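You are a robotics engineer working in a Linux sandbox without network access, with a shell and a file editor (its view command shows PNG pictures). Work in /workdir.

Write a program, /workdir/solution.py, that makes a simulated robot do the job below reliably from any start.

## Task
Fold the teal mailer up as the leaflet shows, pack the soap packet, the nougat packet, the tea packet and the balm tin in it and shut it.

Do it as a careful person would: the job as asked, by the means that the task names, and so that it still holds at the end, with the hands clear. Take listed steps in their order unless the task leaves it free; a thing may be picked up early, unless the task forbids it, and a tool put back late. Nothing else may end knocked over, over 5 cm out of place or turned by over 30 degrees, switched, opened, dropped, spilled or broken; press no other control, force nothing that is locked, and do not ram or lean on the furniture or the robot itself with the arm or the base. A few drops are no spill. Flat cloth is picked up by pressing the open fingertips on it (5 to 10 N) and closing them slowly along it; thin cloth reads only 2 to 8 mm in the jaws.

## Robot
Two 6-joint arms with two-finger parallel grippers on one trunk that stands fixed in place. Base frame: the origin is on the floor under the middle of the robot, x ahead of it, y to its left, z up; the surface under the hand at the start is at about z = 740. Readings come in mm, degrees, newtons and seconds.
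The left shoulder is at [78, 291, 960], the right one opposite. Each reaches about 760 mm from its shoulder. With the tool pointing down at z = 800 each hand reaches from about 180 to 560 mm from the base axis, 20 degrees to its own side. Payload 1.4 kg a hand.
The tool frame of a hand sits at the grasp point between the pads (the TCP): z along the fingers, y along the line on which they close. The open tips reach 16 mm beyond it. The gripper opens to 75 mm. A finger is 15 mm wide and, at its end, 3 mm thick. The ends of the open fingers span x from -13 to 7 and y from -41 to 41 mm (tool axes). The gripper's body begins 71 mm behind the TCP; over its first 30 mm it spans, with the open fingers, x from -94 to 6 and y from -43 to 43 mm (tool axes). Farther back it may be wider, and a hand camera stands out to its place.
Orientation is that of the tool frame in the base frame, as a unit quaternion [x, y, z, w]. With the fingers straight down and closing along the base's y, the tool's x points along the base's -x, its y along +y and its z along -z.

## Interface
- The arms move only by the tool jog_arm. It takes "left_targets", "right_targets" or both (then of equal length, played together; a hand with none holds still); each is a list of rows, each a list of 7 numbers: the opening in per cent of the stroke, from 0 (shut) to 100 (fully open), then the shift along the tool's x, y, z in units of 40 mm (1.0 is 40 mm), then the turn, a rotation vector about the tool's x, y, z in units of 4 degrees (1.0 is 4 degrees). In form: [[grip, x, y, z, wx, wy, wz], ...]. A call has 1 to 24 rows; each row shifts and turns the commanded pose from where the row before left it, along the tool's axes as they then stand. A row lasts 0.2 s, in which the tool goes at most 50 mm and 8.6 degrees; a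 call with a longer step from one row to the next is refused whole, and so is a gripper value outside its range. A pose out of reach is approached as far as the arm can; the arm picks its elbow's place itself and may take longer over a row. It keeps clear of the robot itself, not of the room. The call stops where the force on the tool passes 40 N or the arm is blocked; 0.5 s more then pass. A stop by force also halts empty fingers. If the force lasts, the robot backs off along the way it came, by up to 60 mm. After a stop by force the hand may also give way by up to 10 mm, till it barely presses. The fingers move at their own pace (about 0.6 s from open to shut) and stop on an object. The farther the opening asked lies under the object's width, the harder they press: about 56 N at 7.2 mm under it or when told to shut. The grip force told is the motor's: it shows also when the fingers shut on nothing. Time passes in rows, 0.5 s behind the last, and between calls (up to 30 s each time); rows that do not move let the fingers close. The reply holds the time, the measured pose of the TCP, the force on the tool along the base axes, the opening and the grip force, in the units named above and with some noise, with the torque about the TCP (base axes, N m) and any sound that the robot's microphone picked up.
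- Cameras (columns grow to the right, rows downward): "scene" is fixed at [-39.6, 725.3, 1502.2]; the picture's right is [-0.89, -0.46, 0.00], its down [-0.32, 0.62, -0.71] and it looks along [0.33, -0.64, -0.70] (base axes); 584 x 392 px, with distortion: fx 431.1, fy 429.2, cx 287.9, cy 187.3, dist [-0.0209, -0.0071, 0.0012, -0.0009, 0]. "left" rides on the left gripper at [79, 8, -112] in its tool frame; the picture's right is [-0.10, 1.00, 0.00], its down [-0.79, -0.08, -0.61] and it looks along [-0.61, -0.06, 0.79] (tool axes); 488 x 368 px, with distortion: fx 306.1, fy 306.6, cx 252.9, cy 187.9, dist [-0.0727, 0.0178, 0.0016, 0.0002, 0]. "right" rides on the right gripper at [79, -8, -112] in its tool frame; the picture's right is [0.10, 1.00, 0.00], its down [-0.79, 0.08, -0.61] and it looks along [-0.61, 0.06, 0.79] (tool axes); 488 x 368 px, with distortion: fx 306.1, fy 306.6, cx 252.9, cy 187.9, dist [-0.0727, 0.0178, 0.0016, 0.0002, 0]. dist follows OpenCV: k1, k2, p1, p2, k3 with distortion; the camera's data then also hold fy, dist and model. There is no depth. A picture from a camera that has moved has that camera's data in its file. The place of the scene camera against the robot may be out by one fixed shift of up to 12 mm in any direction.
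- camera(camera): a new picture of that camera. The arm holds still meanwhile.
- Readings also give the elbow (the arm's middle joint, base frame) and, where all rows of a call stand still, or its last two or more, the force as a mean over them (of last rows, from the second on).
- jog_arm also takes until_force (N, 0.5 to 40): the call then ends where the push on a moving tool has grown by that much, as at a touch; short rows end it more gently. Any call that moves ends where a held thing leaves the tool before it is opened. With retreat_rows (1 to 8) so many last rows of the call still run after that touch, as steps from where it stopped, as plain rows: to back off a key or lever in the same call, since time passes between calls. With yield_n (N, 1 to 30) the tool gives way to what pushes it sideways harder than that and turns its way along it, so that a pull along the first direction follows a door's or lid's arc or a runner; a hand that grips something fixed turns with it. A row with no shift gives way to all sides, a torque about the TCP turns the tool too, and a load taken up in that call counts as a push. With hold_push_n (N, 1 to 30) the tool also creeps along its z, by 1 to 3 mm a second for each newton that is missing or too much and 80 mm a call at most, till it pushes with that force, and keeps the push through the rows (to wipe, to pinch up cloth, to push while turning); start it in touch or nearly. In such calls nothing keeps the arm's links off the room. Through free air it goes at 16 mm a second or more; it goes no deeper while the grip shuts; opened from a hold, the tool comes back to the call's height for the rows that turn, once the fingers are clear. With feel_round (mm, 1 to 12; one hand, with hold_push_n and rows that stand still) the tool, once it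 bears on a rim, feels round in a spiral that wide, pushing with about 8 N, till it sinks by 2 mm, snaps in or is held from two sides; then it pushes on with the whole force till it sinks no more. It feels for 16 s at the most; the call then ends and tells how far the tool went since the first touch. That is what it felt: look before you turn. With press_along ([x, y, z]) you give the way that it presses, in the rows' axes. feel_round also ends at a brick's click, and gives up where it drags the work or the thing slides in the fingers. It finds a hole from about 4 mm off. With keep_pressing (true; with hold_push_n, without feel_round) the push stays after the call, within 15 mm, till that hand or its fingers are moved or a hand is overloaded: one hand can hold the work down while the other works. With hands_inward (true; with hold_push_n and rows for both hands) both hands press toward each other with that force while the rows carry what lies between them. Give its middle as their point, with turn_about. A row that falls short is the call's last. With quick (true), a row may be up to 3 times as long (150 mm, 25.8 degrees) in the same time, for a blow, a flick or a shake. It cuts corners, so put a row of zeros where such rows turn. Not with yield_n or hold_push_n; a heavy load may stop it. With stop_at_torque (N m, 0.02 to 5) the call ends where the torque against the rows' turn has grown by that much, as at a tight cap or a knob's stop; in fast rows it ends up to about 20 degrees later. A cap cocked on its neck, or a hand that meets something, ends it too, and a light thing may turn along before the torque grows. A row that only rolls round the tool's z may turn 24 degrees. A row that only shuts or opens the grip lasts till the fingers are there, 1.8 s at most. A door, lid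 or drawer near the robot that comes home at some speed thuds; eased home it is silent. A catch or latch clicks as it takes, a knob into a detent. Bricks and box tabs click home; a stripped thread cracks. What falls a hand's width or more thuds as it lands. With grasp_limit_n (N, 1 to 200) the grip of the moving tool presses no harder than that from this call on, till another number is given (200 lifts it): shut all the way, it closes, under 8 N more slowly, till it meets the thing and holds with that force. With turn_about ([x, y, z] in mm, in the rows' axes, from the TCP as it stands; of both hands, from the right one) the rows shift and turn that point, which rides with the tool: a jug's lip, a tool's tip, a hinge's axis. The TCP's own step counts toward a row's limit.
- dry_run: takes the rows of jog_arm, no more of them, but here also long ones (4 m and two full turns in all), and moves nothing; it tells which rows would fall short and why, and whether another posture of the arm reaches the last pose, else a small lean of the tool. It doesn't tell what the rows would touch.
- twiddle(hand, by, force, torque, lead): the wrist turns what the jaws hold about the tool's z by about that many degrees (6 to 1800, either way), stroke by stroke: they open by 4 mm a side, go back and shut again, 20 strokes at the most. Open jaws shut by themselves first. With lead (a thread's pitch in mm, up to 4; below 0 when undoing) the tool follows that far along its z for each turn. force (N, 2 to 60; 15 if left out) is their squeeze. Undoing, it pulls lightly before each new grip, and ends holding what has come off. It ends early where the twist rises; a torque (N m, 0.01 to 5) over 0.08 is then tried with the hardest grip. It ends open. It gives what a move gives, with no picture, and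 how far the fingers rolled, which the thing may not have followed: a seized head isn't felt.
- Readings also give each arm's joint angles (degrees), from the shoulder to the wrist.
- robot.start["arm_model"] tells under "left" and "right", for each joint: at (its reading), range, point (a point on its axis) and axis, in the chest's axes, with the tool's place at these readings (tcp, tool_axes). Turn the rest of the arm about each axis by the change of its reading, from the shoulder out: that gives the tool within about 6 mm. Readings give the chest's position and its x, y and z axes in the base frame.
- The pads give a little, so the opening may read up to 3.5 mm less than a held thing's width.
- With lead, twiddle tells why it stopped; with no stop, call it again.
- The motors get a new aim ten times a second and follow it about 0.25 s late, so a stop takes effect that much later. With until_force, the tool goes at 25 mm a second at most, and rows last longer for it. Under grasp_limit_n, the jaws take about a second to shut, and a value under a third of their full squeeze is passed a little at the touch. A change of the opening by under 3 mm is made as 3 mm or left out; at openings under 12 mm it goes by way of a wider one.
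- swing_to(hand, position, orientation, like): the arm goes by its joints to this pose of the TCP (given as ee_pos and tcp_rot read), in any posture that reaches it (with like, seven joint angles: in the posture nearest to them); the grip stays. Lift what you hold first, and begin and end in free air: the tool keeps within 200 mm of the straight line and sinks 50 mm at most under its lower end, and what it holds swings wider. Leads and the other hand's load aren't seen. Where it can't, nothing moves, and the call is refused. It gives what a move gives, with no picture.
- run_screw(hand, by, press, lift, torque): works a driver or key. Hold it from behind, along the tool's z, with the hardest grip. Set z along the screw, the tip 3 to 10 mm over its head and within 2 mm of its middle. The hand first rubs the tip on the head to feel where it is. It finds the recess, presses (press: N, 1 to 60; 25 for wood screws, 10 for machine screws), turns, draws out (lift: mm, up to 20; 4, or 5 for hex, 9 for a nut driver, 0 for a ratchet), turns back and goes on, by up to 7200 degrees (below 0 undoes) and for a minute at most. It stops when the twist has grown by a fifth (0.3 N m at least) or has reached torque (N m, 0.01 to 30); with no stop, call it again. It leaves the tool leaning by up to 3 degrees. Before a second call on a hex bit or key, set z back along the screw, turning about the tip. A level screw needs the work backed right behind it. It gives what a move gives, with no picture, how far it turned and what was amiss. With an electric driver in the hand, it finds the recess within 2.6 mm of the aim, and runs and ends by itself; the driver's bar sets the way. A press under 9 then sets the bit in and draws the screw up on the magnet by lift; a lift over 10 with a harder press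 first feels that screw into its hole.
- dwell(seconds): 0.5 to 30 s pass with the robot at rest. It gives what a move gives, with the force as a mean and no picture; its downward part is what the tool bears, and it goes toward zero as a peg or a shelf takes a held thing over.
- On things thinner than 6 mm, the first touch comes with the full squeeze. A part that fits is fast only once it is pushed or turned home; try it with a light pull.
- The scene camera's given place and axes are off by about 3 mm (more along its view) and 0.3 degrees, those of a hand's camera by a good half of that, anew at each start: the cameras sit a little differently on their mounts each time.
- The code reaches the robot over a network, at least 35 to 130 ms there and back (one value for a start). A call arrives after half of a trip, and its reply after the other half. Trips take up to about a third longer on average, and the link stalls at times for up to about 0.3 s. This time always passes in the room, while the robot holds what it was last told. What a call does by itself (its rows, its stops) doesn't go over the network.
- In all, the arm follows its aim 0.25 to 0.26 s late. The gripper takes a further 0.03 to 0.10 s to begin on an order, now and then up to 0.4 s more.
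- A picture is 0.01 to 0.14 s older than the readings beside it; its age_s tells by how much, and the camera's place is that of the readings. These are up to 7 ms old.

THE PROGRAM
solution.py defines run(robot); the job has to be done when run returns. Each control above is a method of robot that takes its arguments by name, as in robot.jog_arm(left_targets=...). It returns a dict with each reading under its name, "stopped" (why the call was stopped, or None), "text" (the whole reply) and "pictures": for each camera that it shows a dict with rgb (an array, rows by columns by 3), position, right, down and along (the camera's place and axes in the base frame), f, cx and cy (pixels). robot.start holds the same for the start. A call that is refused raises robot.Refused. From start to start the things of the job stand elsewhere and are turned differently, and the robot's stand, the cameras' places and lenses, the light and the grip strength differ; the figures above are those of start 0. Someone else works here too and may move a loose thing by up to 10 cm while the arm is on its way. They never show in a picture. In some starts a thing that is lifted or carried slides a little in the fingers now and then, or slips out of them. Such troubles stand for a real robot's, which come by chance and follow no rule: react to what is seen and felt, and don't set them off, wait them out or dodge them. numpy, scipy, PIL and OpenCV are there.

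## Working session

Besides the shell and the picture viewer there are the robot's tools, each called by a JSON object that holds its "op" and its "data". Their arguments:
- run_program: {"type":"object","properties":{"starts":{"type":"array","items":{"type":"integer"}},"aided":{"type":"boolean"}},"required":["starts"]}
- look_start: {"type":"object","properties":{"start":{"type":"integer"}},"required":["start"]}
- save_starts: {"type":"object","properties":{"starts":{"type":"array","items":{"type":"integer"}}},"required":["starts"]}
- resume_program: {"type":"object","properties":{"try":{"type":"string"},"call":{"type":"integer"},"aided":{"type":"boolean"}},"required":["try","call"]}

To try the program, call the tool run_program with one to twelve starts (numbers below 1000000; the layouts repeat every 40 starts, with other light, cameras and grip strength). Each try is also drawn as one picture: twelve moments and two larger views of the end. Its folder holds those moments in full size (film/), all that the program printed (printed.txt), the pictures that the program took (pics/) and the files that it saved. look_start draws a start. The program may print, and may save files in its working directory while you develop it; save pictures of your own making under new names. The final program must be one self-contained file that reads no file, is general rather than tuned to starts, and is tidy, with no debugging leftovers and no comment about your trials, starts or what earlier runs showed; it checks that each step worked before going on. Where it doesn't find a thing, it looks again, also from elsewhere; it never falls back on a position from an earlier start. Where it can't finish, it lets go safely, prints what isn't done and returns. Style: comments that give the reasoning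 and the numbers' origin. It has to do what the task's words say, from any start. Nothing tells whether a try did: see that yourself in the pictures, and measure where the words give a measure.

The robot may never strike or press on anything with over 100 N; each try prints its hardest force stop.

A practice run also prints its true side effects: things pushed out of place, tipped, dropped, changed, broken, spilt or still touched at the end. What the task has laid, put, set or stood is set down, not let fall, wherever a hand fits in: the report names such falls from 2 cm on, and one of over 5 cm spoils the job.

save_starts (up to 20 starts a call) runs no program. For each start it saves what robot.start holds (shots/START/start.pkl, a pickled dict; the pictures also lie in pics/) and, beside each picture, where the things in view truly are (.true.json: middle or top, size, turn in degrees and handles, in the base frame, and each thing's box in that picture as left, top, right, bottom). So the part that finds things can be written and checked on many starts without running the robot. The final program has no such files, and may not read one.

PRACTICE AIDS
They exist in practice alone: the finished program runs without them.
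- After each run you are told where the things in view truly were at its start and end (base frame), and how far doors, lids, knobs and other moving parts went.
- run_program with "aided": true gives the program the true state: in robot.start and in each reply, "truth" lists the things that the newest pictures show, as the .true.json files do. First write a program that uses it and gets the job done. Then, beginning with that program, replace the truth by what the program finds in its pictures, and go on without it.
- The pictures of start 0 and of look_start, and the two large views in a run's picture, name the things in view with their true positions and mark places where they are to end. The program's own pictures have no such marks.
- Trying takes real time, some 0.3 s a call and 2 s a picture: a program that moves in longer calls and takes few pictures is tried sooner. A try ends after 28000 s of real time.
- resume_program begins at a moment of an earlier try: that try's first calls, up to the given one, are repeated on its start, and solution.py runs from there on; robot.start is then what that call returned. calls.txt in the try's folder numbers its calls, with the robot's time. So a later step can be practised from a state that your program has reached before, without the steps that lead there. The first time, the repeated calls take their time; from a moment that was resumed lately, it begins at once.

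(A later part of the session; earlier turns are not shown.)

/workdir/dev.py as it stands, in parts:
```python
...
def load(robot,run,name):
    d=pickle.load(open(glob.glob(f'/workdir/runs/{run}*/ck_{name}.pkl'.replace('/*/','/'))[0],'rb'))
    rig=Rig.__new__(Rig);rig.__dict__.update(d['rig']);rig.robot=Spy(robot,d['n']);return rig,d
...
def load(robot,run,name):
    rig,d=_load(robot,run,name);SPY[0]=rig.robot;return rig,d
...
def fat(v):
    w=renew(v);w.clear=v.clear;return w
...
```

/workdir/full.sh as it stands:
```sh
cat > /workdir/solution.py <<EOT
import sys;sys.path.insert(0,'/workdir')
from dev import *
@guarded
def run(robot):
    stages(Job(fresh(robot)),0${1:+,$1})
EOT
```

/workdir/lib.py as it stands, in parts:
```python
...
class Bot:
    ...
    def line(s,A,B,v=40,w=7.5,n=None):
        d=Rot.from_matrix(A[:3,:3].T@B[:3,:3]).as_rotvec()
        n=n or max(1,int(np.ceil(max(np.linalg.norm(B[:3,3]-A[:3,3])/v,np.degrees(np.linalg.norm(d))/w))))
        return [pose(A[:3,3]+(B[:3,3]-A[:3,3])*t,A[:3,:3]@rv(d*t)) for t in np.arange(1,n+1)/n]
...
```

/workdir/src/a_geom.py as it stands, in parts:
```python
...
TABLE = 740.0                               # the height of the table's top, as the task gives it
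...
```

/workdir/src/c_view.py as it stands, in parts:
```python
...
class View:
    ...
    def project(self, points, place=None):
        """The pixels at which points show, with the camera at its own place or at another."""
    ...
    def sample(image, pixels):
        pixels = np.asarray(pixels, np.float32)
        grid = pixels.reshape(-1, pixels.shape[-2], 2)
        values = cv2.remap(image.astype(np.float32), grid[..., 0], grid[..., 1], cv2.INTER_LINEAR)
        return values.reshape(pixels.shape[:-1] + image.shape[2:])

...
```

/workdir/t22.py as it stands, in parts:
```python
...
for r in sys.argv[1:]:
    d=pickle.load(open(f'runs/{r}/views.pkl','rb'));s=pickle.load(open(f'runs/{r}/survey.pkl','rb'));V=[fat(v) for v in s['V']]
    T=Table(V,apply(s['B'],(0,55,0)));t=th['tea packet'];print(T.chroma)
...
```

```bash
cd /workdir && sh full.sh 3 && cat dev.py && cat src/ea_table.py && ls shots | head -80 | tr '\n' ' '
```

```text
"""dev harness: loads src/*.py into one namespace, logs, checkpoints"""
import glob,pickle,os,time,traceback
for _f in sorted(glob.glob('/workdir/src/*.py')): exec(compile(open(_f).read(),_f,'exec'))
np.set_printoptions(precision=1,suppress=True,linewidth=200)
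def log(*a,**k):
    with open('log.txt','a') as f: print(*a,file=f,**k)
SHORT={'front wall':'F','back wall':'B','lid':'lid','tuck flap':'T','left front ear':'lfe','right front ear':'rfe','left back ear':'lbe','right back ear':'rbe','left outer wall':'lo','left wall top':'lt','left inner wall':'li','right outer wall':'ro','right wall top':'rt','right inner wall':'ri','left lid wing':'lw','right lid wing':'rw'}
class Spy:
    def __init__(s,robot,n=0):
        s.robot=robot;s.Refused=robot.Refused;s.start=dict(robot.start);s.n=n;s.truth={};s.see(robot.start);s.t=0
    def see(s,r):
        s.truth={t['name']:t for t in r.get('truth',[])}
    def __getattr__(s,name):
        def call(**kw):
            r=getattr(s.robot,name)(**kw);s.n+=1;s.see(r);s.t=r.get('time',s.t)
            if r.get('stopped'): log('   #%d stopped: %s'%(s.n,r['stopped']))
            for l in r['text'].split('\n'):
                if any(w in l for w in('short','heard')): log('   #%d'%s.n,l[:200])
            return r
        return call
    def angles(s): return {v:s.truth['teal mailer '+k]['now'] for k,v in SHORT.items() if 'teal mailer '+k in s.truth}
    def state(s,only=None):
        m=s.truth.get('teal mailer');a=s.angles()
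        return ('' if only else '#%d '%s.n)+s.delta(dict(a,**(dict(x=m['centre'][0],y=m['centre'][1],yaw=m['yaw'],tilt=m['tilt']) if m else {})))
    seen={}
    def delta(s,a):
        ch={k:v for k,v in a.items() if abs(v-s.seen.get(k,0))>=(0.6 if k in "FB" else 1.5)};s.seen.update(ch);return ' '.join(f'{k}={v:.0f}' for k,v in ch.items())
    def box(s):
        m=s.truth['teal mailer'];return pose([*m['centre'][:2],740],rz(m['yaw']))
def save(name,rig,**kw):
    d={k:v for k,v in rig.__dict__.items() if k!='robot'}
    pickle.dump(dict(rig=d,n=rig.robot.n,**kw),open(f'ck_{name}.pkl','wb'));log(f'== ck {name} at call {rig.robot.n} t={rig.robot.t:.0f}')
def load(robot,run,name):
    d=pickle.load(open(glob.glob(f'/workdir/runs/{run}*/ck_{name}.pkl'.replace('/*/','/'))[0],'rb'))
    rig=Rig.__new__(Rig);rig.__dict__.update(d['rig']);rig.robot=Spy(robot,d['n']);return rig,d
def tipT(B,p,R): return B@pose(np.array(p,float)-R@[0,0,TIP],R)
def tip(rig,h,B): return apply(inv(B)@rig.where(h),[0,0,TIP])
def shot(rig,*cams):
    for c in cams or ['scene']: rig.picture(c)
def relocate(rig,h,B):
    v=rig.picture(h);f=fit_camera(v,inv(B)@v.place,(30,20,12,8,5,3,3))
    Bn=v.place@inv(f[0]);p=apply(inv(Bn)@rig.where(h),[0,0,TIP]);w=apply(Bn,[p[0],p[1],0])
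    R=rz(yaw_of(Bn));return pose([*(w-R@[p[0],p[1],0])[:2],740],R)
def ptT(B,p,R,pt): return B@pose(np.array(p,float)-R@np.array(pt,float),R)
def ptat(rig,h,B,pt): return apply(inv(B)@rig.where(h),pt)
def leanof(rig,h,B):
    z=(inv(B)@rig.where(h))[:3,2];return np.degrees([np.arctan2(z[0],-z[2]),np.arctan2(z[1],-z[2])])
def segd(a0,a1,b0,b1):
    u=a1-a0;v=b1-b0;w=a0-b0
    a=(u*u).sum(-1)+1e-9;b=(u*v).sum(-1);c=(v*v).sum(-1)+1e-9;d=(u*w).sum(-1);e=(v*w).sum(-1)
    s=np.clip((b*e-c*d)/(a*c-b*b+1e-6),0,1);t=np.clip((b*s+e)/c,0,1);s=np.clip((b*t-d)/a,0,1)
    return np.linalg.norm(w+s[...,None]*u-t[...,None]*v,axis=-1)
CAPN=['motor','back','front','cam','brk','rail','f+','f-','g+','g-','fore','wrist','w2']
def capsules(arm,q,op):
    T,P,A=arm.chain(q);s=arm.side;o=op/2
    C=np.array([[-44,0,-170,-44,0,-110,34],[-80,-28,-87,-80,28,-87,17],[-10,-28,-87,-10,28,-87,17],[85,-8,-112,85,8,-112,24],[0,0,-110,70,0,-120,14],[-44,-45,-95,-44,45,-95,14],
     [0,o+2,12,0,o+12,-60,7],[0,-o-2,12,0,-o-12,-60,7],[0,o+2,12,-80,o+12,-58,7],[0,-o-2,12,-80,-o-12,-58,7]],float)
    return np.r_[apply(T,C[:,:3]),P[2:5]],np.r_[apply(T,C[:,3:6]),P[3:6]],np.r_[C[:,6],40,50,30]
def clearance(arms,q,op=(0,0)):
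    a0,a1,ra=capsules(arms[LEFT],q[0],op[0]);b0,b1,rb=capsules(arms[RIGHT],q[1],op[1])
    d=segd(a0[:,None],a1[:,None],b0[None],b1[None])-ra[:,None]-rb;i,j=np.unravel_index(d.argmin(),d.shape)
    return round(d.min()),CAPN[i],CAPN[j]
def offline(i=15):
    st=pickle.load(open(f'/workdir/shots/{i}/start.pkl','rb'));return {h:Arm(st,h) for h in HANDS}
def ik(arm,T,push=None):
    az=np.degrees(np.arctan2(T[1,3]-300*arm.side,T[0,3]-60));best=None
    for roll in (0,-80,80):
        c,q,m=arm.command_for(T,np.array([-az,30,90,60,90,roll]),push)
        if m<.5: return q
def guarded(f):
    def run(robot):
        t=time.time()
        try: f(robot)
        except Exception: log(traceback.format_exc()[-500:])
        log('wall %.0f'%(time.time()-t))
    return run
SPY=[None]
def note(*a,end=None): log(*a,'|',SPY[0].state(end) if SPY[0] else '',end=';  ' if end else None)
_load=load
def load(robot,run,name):
    rig,d=_load(robot,run,name);SPY[0]=rig.robot;return rig,d
def fresh(robot):
    SPY[0]=Spy(robot);return Rig(SPY[0])
def truebox(spy):
    m=spy.truth['teal mailer'];B=pose([*m['centre'][:2],740],rz(m['yaw']));P=[];Q=[]
    for k,t in spy.truth.items():
        for nm,x in(('left outer wall',-98.3),('right outer wall',98.3)):
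            if k.endswith(nm): P.append([x,0]);Q.append(t['pivot'][:2])
        for nm,y in(('front wall',-56.4),('back wall',56.4)):
            if k.endswith(nm): P.append([0,y]);Q.append(t['pivot'][:2])
    P=np.array(P+[[0,0]],float);Q=np.array(Q+[m['centre'][:2]])
    f=lambda x:np.r_[(P@rz(x[2])[:2,:2].T+x[:2]-Q).ravel(),x[2]-m['yaw']]
    x=least_squares(f,[*m['centre'][:2],m['yaw']]).x;return pose([x[0],x[1],740],rz(x[2]))
def cheat(F,off=(3.8,-.4,0)):
    F.rig.picture('scene');F.box=shifted(truebox(F.rig.robot),off);note('box',F.box[:2,3],round(yaw_of(F.box),1))
DEBUG=False
ALL=[]
def keep(name,obj):
    import gzip;pickle.dump(obj,open(name+'.pkl','wb'))
def renew(v,gap=0,rig=None):
    d=dict(rgb=v.rgb,right=v.place[:3,0],down=v.place[:3,1],along=v.place[:3,2],position=v.place[:3,3],f=v.focal[0],fy=v.focal[1],cx=v.centre[0],cy=v.centre[1],dist=v.dist)
    w=View(d,v.name)
    if v.name in HANDS: w.hide(v.place@inv(v.seat),gap)
    return w
def miss(F,thing,place):
    q='';t=F.rig.robot.truth.get(thing.name)
    if place is None: return None,q
    if not t: return place[:2,3].round(),q
    return place[:2,3].round(),'err',place[:2,3]-t['centre'][:2],0 if thing.round else round((yaw_of(place)-t['yaw']+90)%180-90),q
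def slim(v):
    w=View.__new__(View);w.__dict__.update({k:x for k,x in v.__dict__.items() if k not in('cool','teal','warm','hue','vivid','bright','chroma')});return w
def fat(v):
    w=renew(v);w.clear=v.clear;return w
LONG={'F':'front','B':'back','lid':'lid','T':'tuck','lfe':'left front ear','rfe':'right front ear','lbe':'left back ear','rbe':'right back ear','lo':'left outer','lt':'left top','li':'left inner','ro':'right outer','rt':'right top','ri':'right inner','lw':'left wing','rw':'right wing'}
SEEN=[]
def seen(F,views,before,doubtful,agreement):
    spy=F.rig.robot;tb=truebox(spy) if 'teal mailer' in spy.truth else None;ta=spy.angles()
    SEEN.append(dict(V=[slim(v) for v in views],before=before,doubtful=doubtful,fixed=F.fixed,box=F.box,angles=dict(F.angles),tb=tb,ta=dict(spy.seen),n=spy.n))
    bad={k:round(F.angles[LONG[k]]) for k,v in ta.items() if abs(F.angles[LONG[k]]-v)>7 or LONG[k] in doubtful}
    note('SEE',F.box[:2,3].round(),round(yaw_of(F.box),1),'' if tb is None else 'err %.0f %.0f %.1f'%(*(F.box-tb)[:2,3],wrap(yaw_of(F.box)-yaw_of(tb))),' '.join(f'{k}~{v}' for k,v in bad.items()),'%.2f'%agreement)
def ck(F,name): save(name,F.rig,F={k:v for k,v in F.__dict__.items() if k!='rig'})
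Arm.least=np.array([-148.,-88,24,-88,2,-118])
def resume(robot,run,name):
    rig,d=load(robot,run,name);F=Job(rig);F.__dict__.update(d['F']);return F
STAGES=['calibrate','clear_table','line_up','calibrate','stand_back_wall','face_robot','stand_front_wall','fold_ears','stand_outer_walls','lock_side_walls','pack_all','fold_wings','close_lid']
def stages(F,a=0,b=None):
    try:
        for i,n in list(enumerate(STAGES))[a:b]: getattr(F,n)();ck(F,str(i+1))
    finally:
        keep('views',dict(V=[(n,slim(v)) for n,v in ALL],hue=F.table and F.table.chroma));keep('seen',SEEN)
def auto(robot,*cands):
    """resume from whichever of the checkpoints 'run:ck' matches robot.start"""
    for c in cands:
        run,name=c.split(':')
        for f in glob.glob(f'/workdir/runs/{run}*/ck_{name}.pkl'):
            r=pickle.load(open(f,'rb'))['rig']['reading']
            if np.abs(np.array(r['left_joint angles']+r['right_joint angles'])-np.array(robot.start['left_joint angles']+robot.start['right_joint angles'])).max()<0.25 and abs(r['time']-robot.start['time'])<3:
                log('resumed',f.split('/')[-2],name);return resume(robot,f.split('/')[-2]+'/',name),int(name)
    raise Exception('no checkpoint matches')
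DEBUG_SKIP=[]
MODE=['H']
def spoil(F):
    """makes the first try at the right lock fail, to practise the second"""
    real=Job.draw_tabs;n=[0]
    def draw(self,hand):
        n[0]+=1
        return real(self,hand) if n[0]>7 else False
    Job.draw_tabs=draw
    return F
# ------------------------------------------------- the table and the things

def cell_of(points):
    """The index of the map's cells under these points."""
    index = np.round((np.asarray(points, float)[..., :2] - GROUND[0, 0, :2]) / CELL).astype(int)
    return tuple(np.moveaxis(np.clip(index, 0, np.array(GROUND.shape[:2]) - 1), -1, 0))


def largest_part(mask):
    count, labels, stats, _ = cv2.connectedComponentsWithStats(mask.astype(np.uint8))
    return labels == 1 + np.argmax(stats[1:, cv2.CC_STAT_AREA]) if count > 1 else np.zeros(mask.shape, bool)


def convex(mask):
    filled = np.zeros(mask.shape, np.uint8)
    if mask.any():
        cv2.fillConvexPoly(filled, cv2.convexHull(cv2.findNonZero(mask.astype(np.uint8))), 1)
    return filled > 0


def best_rectangle(votes, middle):
    """The rectangle of the map round `middle` that gathers the most votes."""
    def mask(x):
        near, far, right, left, yaw = x
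        corners = [(-near, -right), (far, -right), (far, left), (-near, left)] @ rz(yaw)[:2, :2].T + middle[:2]
        cells = np.round((corners - GROUND[0, 0, :2]) / CELL).astype(np.int32)
        return cv2.fillConvexPoly(np.zeros(votes.shape, np.uint8), cells[:, ::-1].copy(), 1) > 0

    x = np.array([80.0, 80, 400, 400, 0])
    ranges = [np.arange(40, 500, 4)] * 2 + [np.arange(300, 900, 6)] * 2 + [np.arange(-12, 12, 0.5)]
    for _ in range(4):
        for i, values in enumerate(ranges):
            x[i] = max(values, key=lambda v: votes[mask(np.r_[x[:i], v, x[i + 1:]])].sum())
    return mask(x)


# Tints, measured in the hands' pictures: of the leaflet's paper and of the four things.
WHITE, OLIVE, YELLOW, RED, PURPLE = np.array([(-0.22, 0.32), (-0.31, -0.2), (-0.04, -0.55), (0.58, 0.12), (0.12, 0.68)])


class Table:
    """Where the table's top is free to work on, and the colour of its wood in each hand's camera."""

    def __init__(self, views, middle):
        beside = (np.linalg.norm(GROUND - middle, axis=-1) < 380) & (GROUND[..., 0] > middle[0] - 80)
        self.chroma = {hand: np.median(np.concatenate(
            [v.sample(v.chroma, v.project(GROUND))[beside & (v.from_above(v.warm) > 0.99)]
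             for v in views if v.name == hand]), 0) for hand in HANDS}
        seen = sum(v.from_above(np.ones(v.clear.shape)) for v in views)

        def mostly(test, share):
            return sum(v.from_above(test(v)) for v in views) > np.maximum(0.5, share * seen)

        wood = mostly(lambda v: (np.linalg.norm(self.tint(v), axis=-1) < 0.12) & (v.bright > 40), 0.4)
        paper = mostly(lambda v: (np.linalg.norm(self.tint(v) - WHITE, axis=-1) < 0.15) & (v.bright > 130), 0.3)
        unknown = mostly(lambda v: v.teal, 0) | (seen < 0.5)
        self.top = best_rectangle(np.where(wood, 1.0, np.where(unknown, -0.05, -0.6)), middle)
        paper &= self.top & ~wood & (GROUND[..., 0] > middle[0]) & (np.abs(GROUND[..., 1] - middle[1]) < 450)
        paper = cv2.morphologyEx(paper.astype(np.uint8), cv2.MORPH_OPEN, np.ones((2, 2)))
        self.leaflet = convex(largest_part(cv2.dilate(paper, np.ones((9, 9)))) & (paper > 0))
        self.to_edge = CELL * cv2.distanceTransform(np.pad(self.top, 1).astype(np.uint8), cv2.DIST_L2, 5)[1:-1, 1:-1]
        self.to_leaflet = CELL * cv2.distanceTransform((~self.leaflet).astype(np.uint8), cv2.DIST_L2, 5)
        # The robot's shadow may hide the near edge, so things are sought a little beyond the top.
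        self.about = (cv2.dilate(self.top.astype(np.uint8), np.ones((21, 5))) > 0) & ~self.leaflet
        self.near = GROUND[..., 0][self.top].min()
        self.far = GROUND[..., 0][self.leaflet].min(initial=GROUND[..., 0][self.top].max())

    def tint(self, view):
        """Colours as they differ from the wood's, which takes out a camera's cast."""
        tint = view.chroma - self.chroma[view.name]
        # Overexposed yellow has its red clipped and would pass for olive, which is never so bright.
        tint[(view.bright > 235) & (tint @ unit(OLIVE + YELLOW) > 0.15)] = YELLOW
        return tint


class Thing:
    """One of the things to pack: an upright prism of one colour with print on it."""

    failed_grips = 0    # in a row

    def __init__(self, name, size, tint, round_=False):
        self.name, self.size, self.tint, self.round = name, size, tint, round_
        half = np.array(size[:2]) / 2
        angles = np.arange(0, 360, 22.5)
        outline = half * (np.c_[cosd(angles), sind(angles)] if round_ else [(1, 1), (-1, 1), (-1, -1), (1, -1)])
        corners = np.array([(x, y, z * size[2]) for x, y in outline for z in (-0.5, 0.5)])
        # Its corners when it lies flat and, after a slip, stands on a side or an end, with the faces along y.
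        postures = [corners @ rot.T for rot in (np.eye(3), rx(90), rx(90) @ rz(90))]
        self.postures = [p - UP * p[:, 2].min() for p in postures]
        self.place, self.on_edge = None, 0

    def turned_like(self, other):
        """Of the poses that look alike, the one nearest to another."""
        off = wrap(yaw_of(other) - yaw_of(self.place))
        return self.place @ pose(rot=rz(off if self.round else 180 * round(off / 180)))

    def distance(self, points):
        """How far points lie outside it, seen from above."""
        local = np.abs(apply(inv(self.place), points)[..., :2]) - np.array(self.size[:2]) / 2
        return np.linalg.norm(np.maximum(local, 0), axis=-1)

    def colour(self, table, view, glare=0.0):
        """Pixels that are at least half way from the wood's colour to its own,
        also where glare has turned both white by this share."""
        tint, way = table.tint(view), unit(self.tint)
        tints = np.array([tint, (tint - glare * WHITE) / (1 - glare)])
        along, across = tints @ way, np.abs(tints @ (way[1], -way[0]))
        return ((along > 0.5 * np.linalg.norm(self.tint)) & (across < 0.03 + 0.35 * along)).any(0) & (view.bright > 25)

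    def silhouette(self, table, view, near, glare):
        """The hull of its colour about a place; print inside it doesn't matter."""
        ring = [near + 62 * np.array([cosd(a), sind(a), 0]) + UP * z for a in range(0, 360, 30) for z in (0, 25)]
        own = self.colour(table, view, glare) & (view.cover([np.array(ring)]) & view.clear > 0)
        own = cv2.morphologyEx(own.astype(np.uint8), cv2.MORPH_OPEN, np.ones((2, 2)), anchor=(0, 0))
        own = np.roll(own, (1, 1), (0, 1))
        return convex(largest_part(cv2.dilate(own, np.ones((15, 15)))) & (own > 0))

    def spot(self, table, views, within, glare=0.0):
        """The cell of the table's map, among those `within`, where most of its colour is seen."""
        votes = sum(v.from_above(self.colour(table, v, glare), self.size[2] / 2) for v in views).astype(np.float32)
        # Only a patch of about its size counts, not a wide area such as the floor beyond the edge.
        patches = cv2.GaussianBlur(votes, (0, 0), 4) - 2.5 * cv2.GaussianBlur(votes, (0, 0), 16)
        _, most, _, (column, row) = cv2.minMaxLoc(patches * within)
        return GROUND[row, column] if most > 0.05 else None

    def fit(self, table, view, within, glare, on_edge):
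        """By what share its outline and its colour in a picture overlap at best, and its pose for that."""
        guess = self.spot(table, [view], within, glare)
        if guess is None:
            return 0.0, None
        hull = self.silhouette(table, view, guess, glare) & (view.clear > 0)
        fit = Silhouette([view], [hull * 2.0 - 1], lambda x: [apply(flat_pose(*x), self.postures[on_edge])])
        steps, yaws = ((1, 1, 0), (0,)) if self.round and not on_edge else ((1, 1, 1.5), (0, 45, 90, 135))
        starts = [fit.climb((*guess[:2], yaw), steps, (8, 4)) for yaw in yaws]
        x, _ = fit.climb(max(starts, key=lambda s: s[1])[0], steps, (2, 1, 0.4))
        cover = fit.covers(x)[0] & view.clear > 0
        return (cover & hull).sum() / max((cover | hull).sum(), 400), flat_pose(*x)


def things_to_pack():
    return [Thing("soap packet", (58, 40, 22), OLIVE), Thing("nougat packet", (72, 30, 20), YELLOW),
            Thing("tea packet", (60, 44, 22), RED), Thing("balm tin", (45, 45, 22), PURPLE, round_=True)]
0 1 10 11 12 13 14 15 16 17 18 19 2 3 4 5 6 7 8 9 
```

{"op": "run_program", "data": {"starts": [38], "aided": true}}

```text
start 38: the program ran to its end; ended at 189 s after 128 calls; force stops 0; side effects: none; picture: runs/126_start38/film.png
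truly, at the start (base frame, mm): teal mailer middle [313.0, 206.0, 741.0], turned 41.0 degrees; teal mailer inside top [310.0, 209.0, 743.0], turned 41.0 degrees; tea packet middle [579.0, 1.0, 751.0], turned -85.0 degrees; balm tin middle [266.0, -37.0, 751.0], turned 133.0 degrees; teal mailer right back ear middle [348.0, 349.0, 741.0], turned to 0.0 degrees (shut 90.0, open 0.0); teal mailer right lid wing middle [283.0, 406.0, 741.0], turned to 0.0 degrees (shut 90.0, open 0.0); teal mailer left front ear middle [277.0, 64.0, 741.0], turned to -0.0 degrees (shut 90.0, open 0.0); teal mailer right outer wall middle [409.0, 290.0, 741.0], turned to -0.0 degrees (shut 90.0, open 0.0); teal mailer right wall top middle [433.0, 311.0, 741.0], turned to 0.0 degrees (shut 90.0, open 0.0); teal mailer back wall middle [256.0, 271.0, 741.0], turned to -0.0 degrees (shut 90.0, open 0.0); teal mailer right inner wall middle [457.0, 332.0, 741.0], turned to 0.0 degrees (shut 90.0, open 0.0); teal mailer left wall top middle [192.0, 102.0, 741.0], turned to 0.0 degrees (shut 90.0, open 0.0); teal mailer left outer wall middle [216.0, 123.0, 741.0], turned to -0.0 degrees (shut 90.0, open 0.0); teal mailer lid middle [202.0, 335.0, 741.0], turned to -0.0 degrees (shut 90.0, open 0.0); teal mailer left inner wall middle [168.0, 81.0, 741.0], turned to 0.0 degrees (shut 90.0, open 0.0); leaflet middle [522.0, 494.0, 873.0], turned -45.0 degrees
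truly, at the end (base frame, mm): teal mailer middle [313.0, 206.0, 741.0], turned 41.0 degrees; teal mailer inside top [310.0, 209.0, 743.0], turned 41.0 degrees; tea packet middle [579.0, 1.0, 751.0], turned -85.0 degrees; balm tin middle [266.0, -37.0, 751.0], turned 133.0 degrees; teal mailer left front ear middle [277.0, 64.0, 741.0], turned to -0.0 degrees (shut 90.0, open 0.0); teal mailer left inner wall middle [168.0, 81.0, 741.0], turned to 0.0 degrees (shut 90.0, open 0.0); teal mailer left wall top middle [192.0, 102.0, 741.0], turned to 0.0 degrees (shut 90.0, open 0.0); teal mailer left outer wall middle [216.0, 123.0, 741.0], turned to -0.0 degrees (shut 90.0, open 0.0); teal mailer front wall middle [368.0, 142.0, 741.0], turned to 0.0 degrees (shut 90.0, open 0.0); teal mailer right back ear middle [348.0, 349.0, 741.0], turned to 0.0 degrees (shut 90.0, open 0.0); teal mailer back wall middle [256.0, 271.0, 741.0], turned to -0.0 degrees (shut 90.0, open 0.0); teal mailer right outer wall middle [409.0, 290.0, 741.0], turned to -0.0 degrees (shut 90.0, open 0.0); teal mailer left back ear middle [167.0, 192.0, 741.0], turned to 0.0 degrees (shut 90.0, open 0.0); teal mailer right wall top middle [433.0, 311.0, 741.0], turned to 0.0 degrees (shut 90.0, open 0.0); teal mailer right inner wall middle [457.0, 332.0, 741.0], turned to 0.0 degrees (shut 90.0, open 0.0); teal mailer right lid wing middle [283.0, 406.0, 741.0], turned to 0.0 degrees (shut 90.0, open 0.0)
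truly, parts that move: teal mailer right back ear turns from 90 (shut) to 0 (open) degrees: 0 at the start, 0 to 0 on the way, 0 at the end; teal mailer right lid wing turns from 90 (shut) to 0 (open) degrees: 0 at the start, 0 to 0 on the way, 0 at the end; teal mailer left front ear turns from 90 (shut) to 0 (open) degrees: -0 at the start, -0 to -0 on the way, -0 at the end; teal mailer right outer wall turns from 90 (shut) to 0 (open) degrees: -0 at the start, -0 to -0 on the way, -0 at the end; teal mailer right wall top turns from 90 (shut) to 0 (open) degrees: 0 at the start, 0 to 0 on the way, 0 at the end; teal mailer back wall turns from 90 (shut) to 0 (open) degrees: -0 at the start, -0 to -0 on the way, -0 at the end; teal mailer right inner wall turns from 90 (shut) to 0 (open) degrees: 0 at the start, 0 to 0 on the way, 0 at the end; teal mailer left wall top turns from 90 (shut) to 0 (open) degrees: 0 at the start, 0 to 0 on the way, 0 at the end
```

```bash
cd /workdir && cut -c1-200 runs/126_start38/log.txt | head -40; grep -n "GROUND\b.*=\|^CELL\|^PLATE\|^HULL\|^CAMERA" src/*.py; ls runs/126_start38/pics | head -40; python - <<'EOF'
import json,glob
for i in range(20):
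    T={}
    for f in glob.glob(f'/workdir/shots/{i}/pics/*.true.json'):
        d=json.load(open(f))
        L=d if isinstance(d,list) else d.get('things',d)
        for t in L: T[t['name']]=t
    l=T.get('leaflet');m=T.get('teal mailer')
    print(i,l and (l['centre'],l['yaw']),m and (m['centre'],m['yaw']))
EOF
```

```text
blank [316. 204.] 42 0.76 | #0 x=313 y=206 yaw=41
calibrated [6, 6] 0.72 [299.6 215.7] 42.9 | #39 
== ck 1 at call 39 t=60
spot soap packet None | #61 
spot nougat packet None | #61 
spot tea packet [568.  32.] | #61 
spot balm tin [268. -48.] | #61 
  see balm tin [262. -28.] err [-4.   9.4] 0  0.97  | #64 
TROUBLE there is no room for the balm tin | #64 
  see balm tin [263. -28.] err [-3.4  9. ] 0  0.97  | #72 
TROUBLE there is no room for the balm tin | #72 
  see balm tin [262. -28.] err [-3.6  9. ] 0  0.97  | #80 
TROUBLE there is no room for the balm tin | #80 
  see balm tin [263. -28.] err [-3.4  9.4] 0  0.97  | #88 
TROUBLE there is no room for the balm tin | #88 
  see balm tin [262. -28.] err [-3.6  9.4] 0  0.97  | #96 
TROUBLE there is no room for the balm tin | #96 
  see balm tin [263. -28.] err [-3.2  9. ] 0  0.97  | #104 
TROUBLE there is no room for the balm tin | #104 
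  see balm tin [262. -28.] err [-4.  9.] 0  0.97  | #112 
TROUBLE there is no room for the balm tin | #112 
  see balm tin [262. -28.] err [-4.  9.] 0  0.97  | #120 
TROUBLE there is no room for the balm tin | #120 
  see balm tin [262. -28.] err [-3.6  9. ] 0  0.97  | #128 
:b]: getattr(F,n)();ck(F,str(i+1))
                                             ~~~~~~~~~~~~^^
  File "/workdir/src/i_things.py", line 278, in clear_table
    self.persist(f"the {thing.name} is still in the way", lambda: self.set_aside(thing), cleared, tries=8)
    ~~~~~~~~~~~~^^^^^^^^^^^^^^^^^^^^^^^^^^^^^^^^^^^^^^^^^^^^^^^^^^^^^^^^^^^^^^^^^^^^^^^^^^^^^^^^^^^^^^^^^^
  File "/workdir/src/i_things.py", line 293, in persist
    raise Trouble(complaint)
dev.Trouble: the balm tin is still in the way

wall 138
src/a_geom.py:30:CAMERA = np.array([79.0, 0.0, -112.0])      # a hand camera's place in the tool frame
src/b_arm.py:14:HULL = np.array([(x, y, z) for x in (-94, 6) for y in (-43, 43) for z in (-71, -101)] + [(95, 0, -112)]
src/b_arm.py:21:PLATE, FOOT = np.array([150.0, 422.0, 851.0]), np.array([48.0, 985.0])
src/c_view.py:4:CELL = 4.0
src/c_view.py:5:GROUND = np.stack(np.meshgrid(np.arange(0, 900, CELL), np.arange(-760, 760, CELL), [TABLE], indexing="ij"), -1)[:, :, 0]
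src/ea_table.py:45:        beside = (np.linalg.norm(GROUND - middle, axis=-1) < 380) & (GROUND[..., 0] > middle[0] - 80)
src/ea_table.py:66:        self.far = GROUND[..., 0][self.leaflet].min(initial=GROUND[..., 0][self.top].max())
src/i_things.py:66:        near = np.linalg.norm(GROUND - thing.place[:3, 3], axis=-1) < 150
000_left.json
000_left.png
000_right.json
000_right.png
000_scene.json
000_scene.png
005_left.json
005_left.png
009_left.json
009_left.png
013_left.json
013_left.png
016_left.json
016_left.png
020_left.json
020_left.png
023_left.json
023_left.png
028_right.json
028_right.png
032_right.json
032_right.png
036_right.json
036_right.png
040_right.json
040_right.png
043_right.json
043_right.png
047_right.json
047_right.png
052_left.json
052_left.png
054_right.json
054_right.png
058_left.json
058_left.png
060_right.json
060_right.png
064_left.json
064_left.png
0 None ([308.0, 36.0, 741.0], -134.0)
1 None ([455.0, -31.0, 741.0], -176.0)
2 None ([465.0, -70.0, 741.0], -57.0)
3 None ([314.0, 166.0, 741.0], -51.0)
4 None ([462.0, -21.0, 741.0], -52.0)
5 None ([451.0, 113.0, 741.0], -127.0)
6 None ([422.0, -94.0, 741.0], 67.0)
7 None ([501.0, 51.0, 741.0], 84.0)
8 None ([376.0, -87.0, 741.0], -10.0)
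9 None ([437.0, -33.0, 741.0], 172.0)
10 None ([303.0, -163.0, 741.0], -14.0)
11 None ([408.0, 15.0, 741.0], -169.0)
12 None ([447.0, -105.0, 741.0], -127.0)
13 None ([409.0, -154.0, 741.0], 32.0)
14 None ([533.0, 69.0, 741.0], 144.0)
15 None ([333.0, -41.0, 741.0], -85.0)
16 None ([542.0, 43.0, 741.0], 123.0)
17 None ([342.0, -65.0, 741.0], 116.0)
18 None ([470.0, 43.0, 741.0], -113.0)
19 None ([573.0, -69.0, 741.0], 95.0)
```

{"op": "save_starts", "data": {"starts": [20,21,22,23,24,25,26,27,28,29,30,31,32,33,34,35,36,37,38,39]}}

```text
shots/20: start.pkl, pics/000_scene.true.json, pics/000_right.true.json, pics/000_left.true.json
shots/21: start.pkl, pics/000_scene.true.json, pics/000_right.true.json, pics/000_left.true.json
shots/22: start.pkl, pics/000_scene.true.json, pics/000_right.true.json, pics/000_left.true.json
shots/23: start.pkl, pics/000_scene.true.json, pics/000_right.true.json, pics/000_left.true.json
shots/24: start.pkl, pics/000_scene.true.json, pics/000_right.true.json, pics/000_left.true.json
shots/25: start.pkl, pics/000_scene.true.json, pics/000_right.true.json, pics/000_left.true.json
shots/26: start.pkl, pics/000_scene.true.json, pics/000_right.true.json, pics/000_left.true.json
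shots/27: start.pkl, pics/000_scene.true.json, pics/000_right.true.json, pics/000_left.true.json
shots/28: start.pkl, pics/000_scene.true.json, pics/000_right.true.json, pics/000_left.true.json
shots/29: start.pkl, pics/000_scene.true.json, pics/000_right.true.json, pics/000_left.true.json
shots/30: start.pkl, pics/000_scene.true.json, pics/000_right.true.json, pics/000_left.true.json
shots/31: start.pkl, pics/000_scene.true.json, pics/000_right.true.json, pics/000_left.true.json
shots/32: start.pkl, pics/000_scene.true.json, pics/000_right.true.json, pics/000_left.true.json
shots/33: start.pkl, pics/000_scene.true.json, pics/000_right.true.json, pics/000_left.true.json
shots/34: start.pkl, pics/000_scene.true.json, pics/000_right.true.json, pics/000_left.true.json
shots/35: start.pkl, pics/000_scene.true.json, pics/000_right.true.json, pics/000_left.true.json
shots/36: start.pkl, pics/000_scene.true.json, pics/000_right.true.json, pics/000_left.true.json
shots/37: start.pkl, pics/000_scene.true.json, pics/000_right.true.json, pics/000_left.true.json
shots/38: start.pkl, pics/000_scene.true.json, pics/000_right.true.json, pics/000_left.true.json
shots/39: start.pkl, pics/000_scene.true.json, pics/000_right.true.json, pics/000_left.true.json
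```

```bash
cd /workdir && cat > top38.py <<'EOF'
from dev import *
import sys
d=pickle.load(open(sys.argv[1]+'/survey.pkl','rb'))
V=[fat(v) for v in d['V']]
import dev
G=np.stack(np.meshgrid(np.arange(-300,1100,2.),np.arange(-900,1000,2.),[TABLE],indexing='ij'),-1)[:,:,0]
acc=np.zeros(G.shape);n=np.zeros(G.shape[:2])
for v in V:
    p=v.project(G);c=v.sample(v.clear.astype(np.float32),p)>0.99
    acc+=v.sample(v.rgb.astype(np.float32),p)*c[...,None];n+=c
im=(acc/np.maximum(n,1)[...,None]).astype(np.uint8)[::-1,::-1].copy()
def px(x,y): return int((998-y)/2),int((1098-x)/2)
for x in range(-200,1100,200):
    cv2.line(im,px(x,-900),px(x,1000),(255,255,255),1);cv2.putText(im,str(x),px(x,990),0,.4,(255,255,0))
for y in range(-800,1000,200):
    cv2.line(im,px(-300,y),px(1100,y),(255,255,255),1);cv2.putText(im,str(y),px(1070,y),0,.4,(255,255,0))
for s in (-1,1): cv2.circle(im,px(60,300*s),300,(255,0,255),1);cv2.circle(im,px(60,300*s),5,(255,0,255),-1)
cv2.rectangle(im,px(150,422),px(-100,-422),(255,0,255),1)
cv2.imwrite('top.png',im[...,::-1])
EOF
python top38.py runs/126_start38; python - <<'EOF'
import json,glob
for f in glob.glob('/workdir/shots/38/pics/*.true.json'):
    d=json.load(open(f));L=d if isinstance(d,list) else d.get('things',d)
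    for t in L:
        if 'mailer ' not in t['name']: print(f[-20:],t['name'],t['centre'],t.get('yaw'),t.get('size'))
import cv2,numpy as np
ims=[cv2.resize(cv2.imread(f'/workdir/shots/{i}/pics/000_scene.png'),(234,157)) for i in range(40)]
for i,m in enumerate(ims): cv2.putText(m,str(i),(4,16),0,.6,(0,255,255),2)
cv2.imwrite('/workdir/all40.png',np.vstack([np.hstack(ims[r*8:r*8+8]) for r in range(5)]))
EOF
```

```text
/000_scene.true.json teal mailer [313.0, 206.0, 741.0] 41.0 [196.0, 113.0, 3.0]
/000_scene.true.json tea packet [579.0, 1.0, 751.0] -85.0 [60.0, 44.0, 22.0]
/000_scene.true.json balm tin [266.0, -37.0, 751.0] 133.0 [45.0, 45.0, 22.0]
/000_scene.true.json leaflet [522.0, 494.0, 873.0] -45.0 [420.0, 193.0, 265.0]
/000_right.true.json teal mailer [313.0, 206.0, 741.0] 41.0 [196.0, 113.0, 3.0]
/000_right.true.json tea packet [579.0, 1.0, 751.0] -85.0 [60.0, 44.0, 22.0]
/000_right.true.json balm tin [266.0, -37.0, 751.0] 133.0 [45.0, 45.0, 22.0]
/000_right.true.json leaflet [522.0, 494.0, 873.0] -45.0 [420.0, 193.0, 265.0]
s/000_left.true.json teal mailer [313.0, 206.0, 741.0] 41.0 [196.0, 113.0, 3.0]
s/000_left.true.json tea packet [579.0, 1.0, 751.0] -85.0 [60.0, 44.0, 22.0]
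s/000_left.true.json balm tin [266.0, -37.0, 751.0] 133.0 [45.0, 45.0, 22.0]
s/000_left.true.json leaflet [522.0, 494.0, 873.0] -45.0 [420.0, 193.0, 265.0]
```

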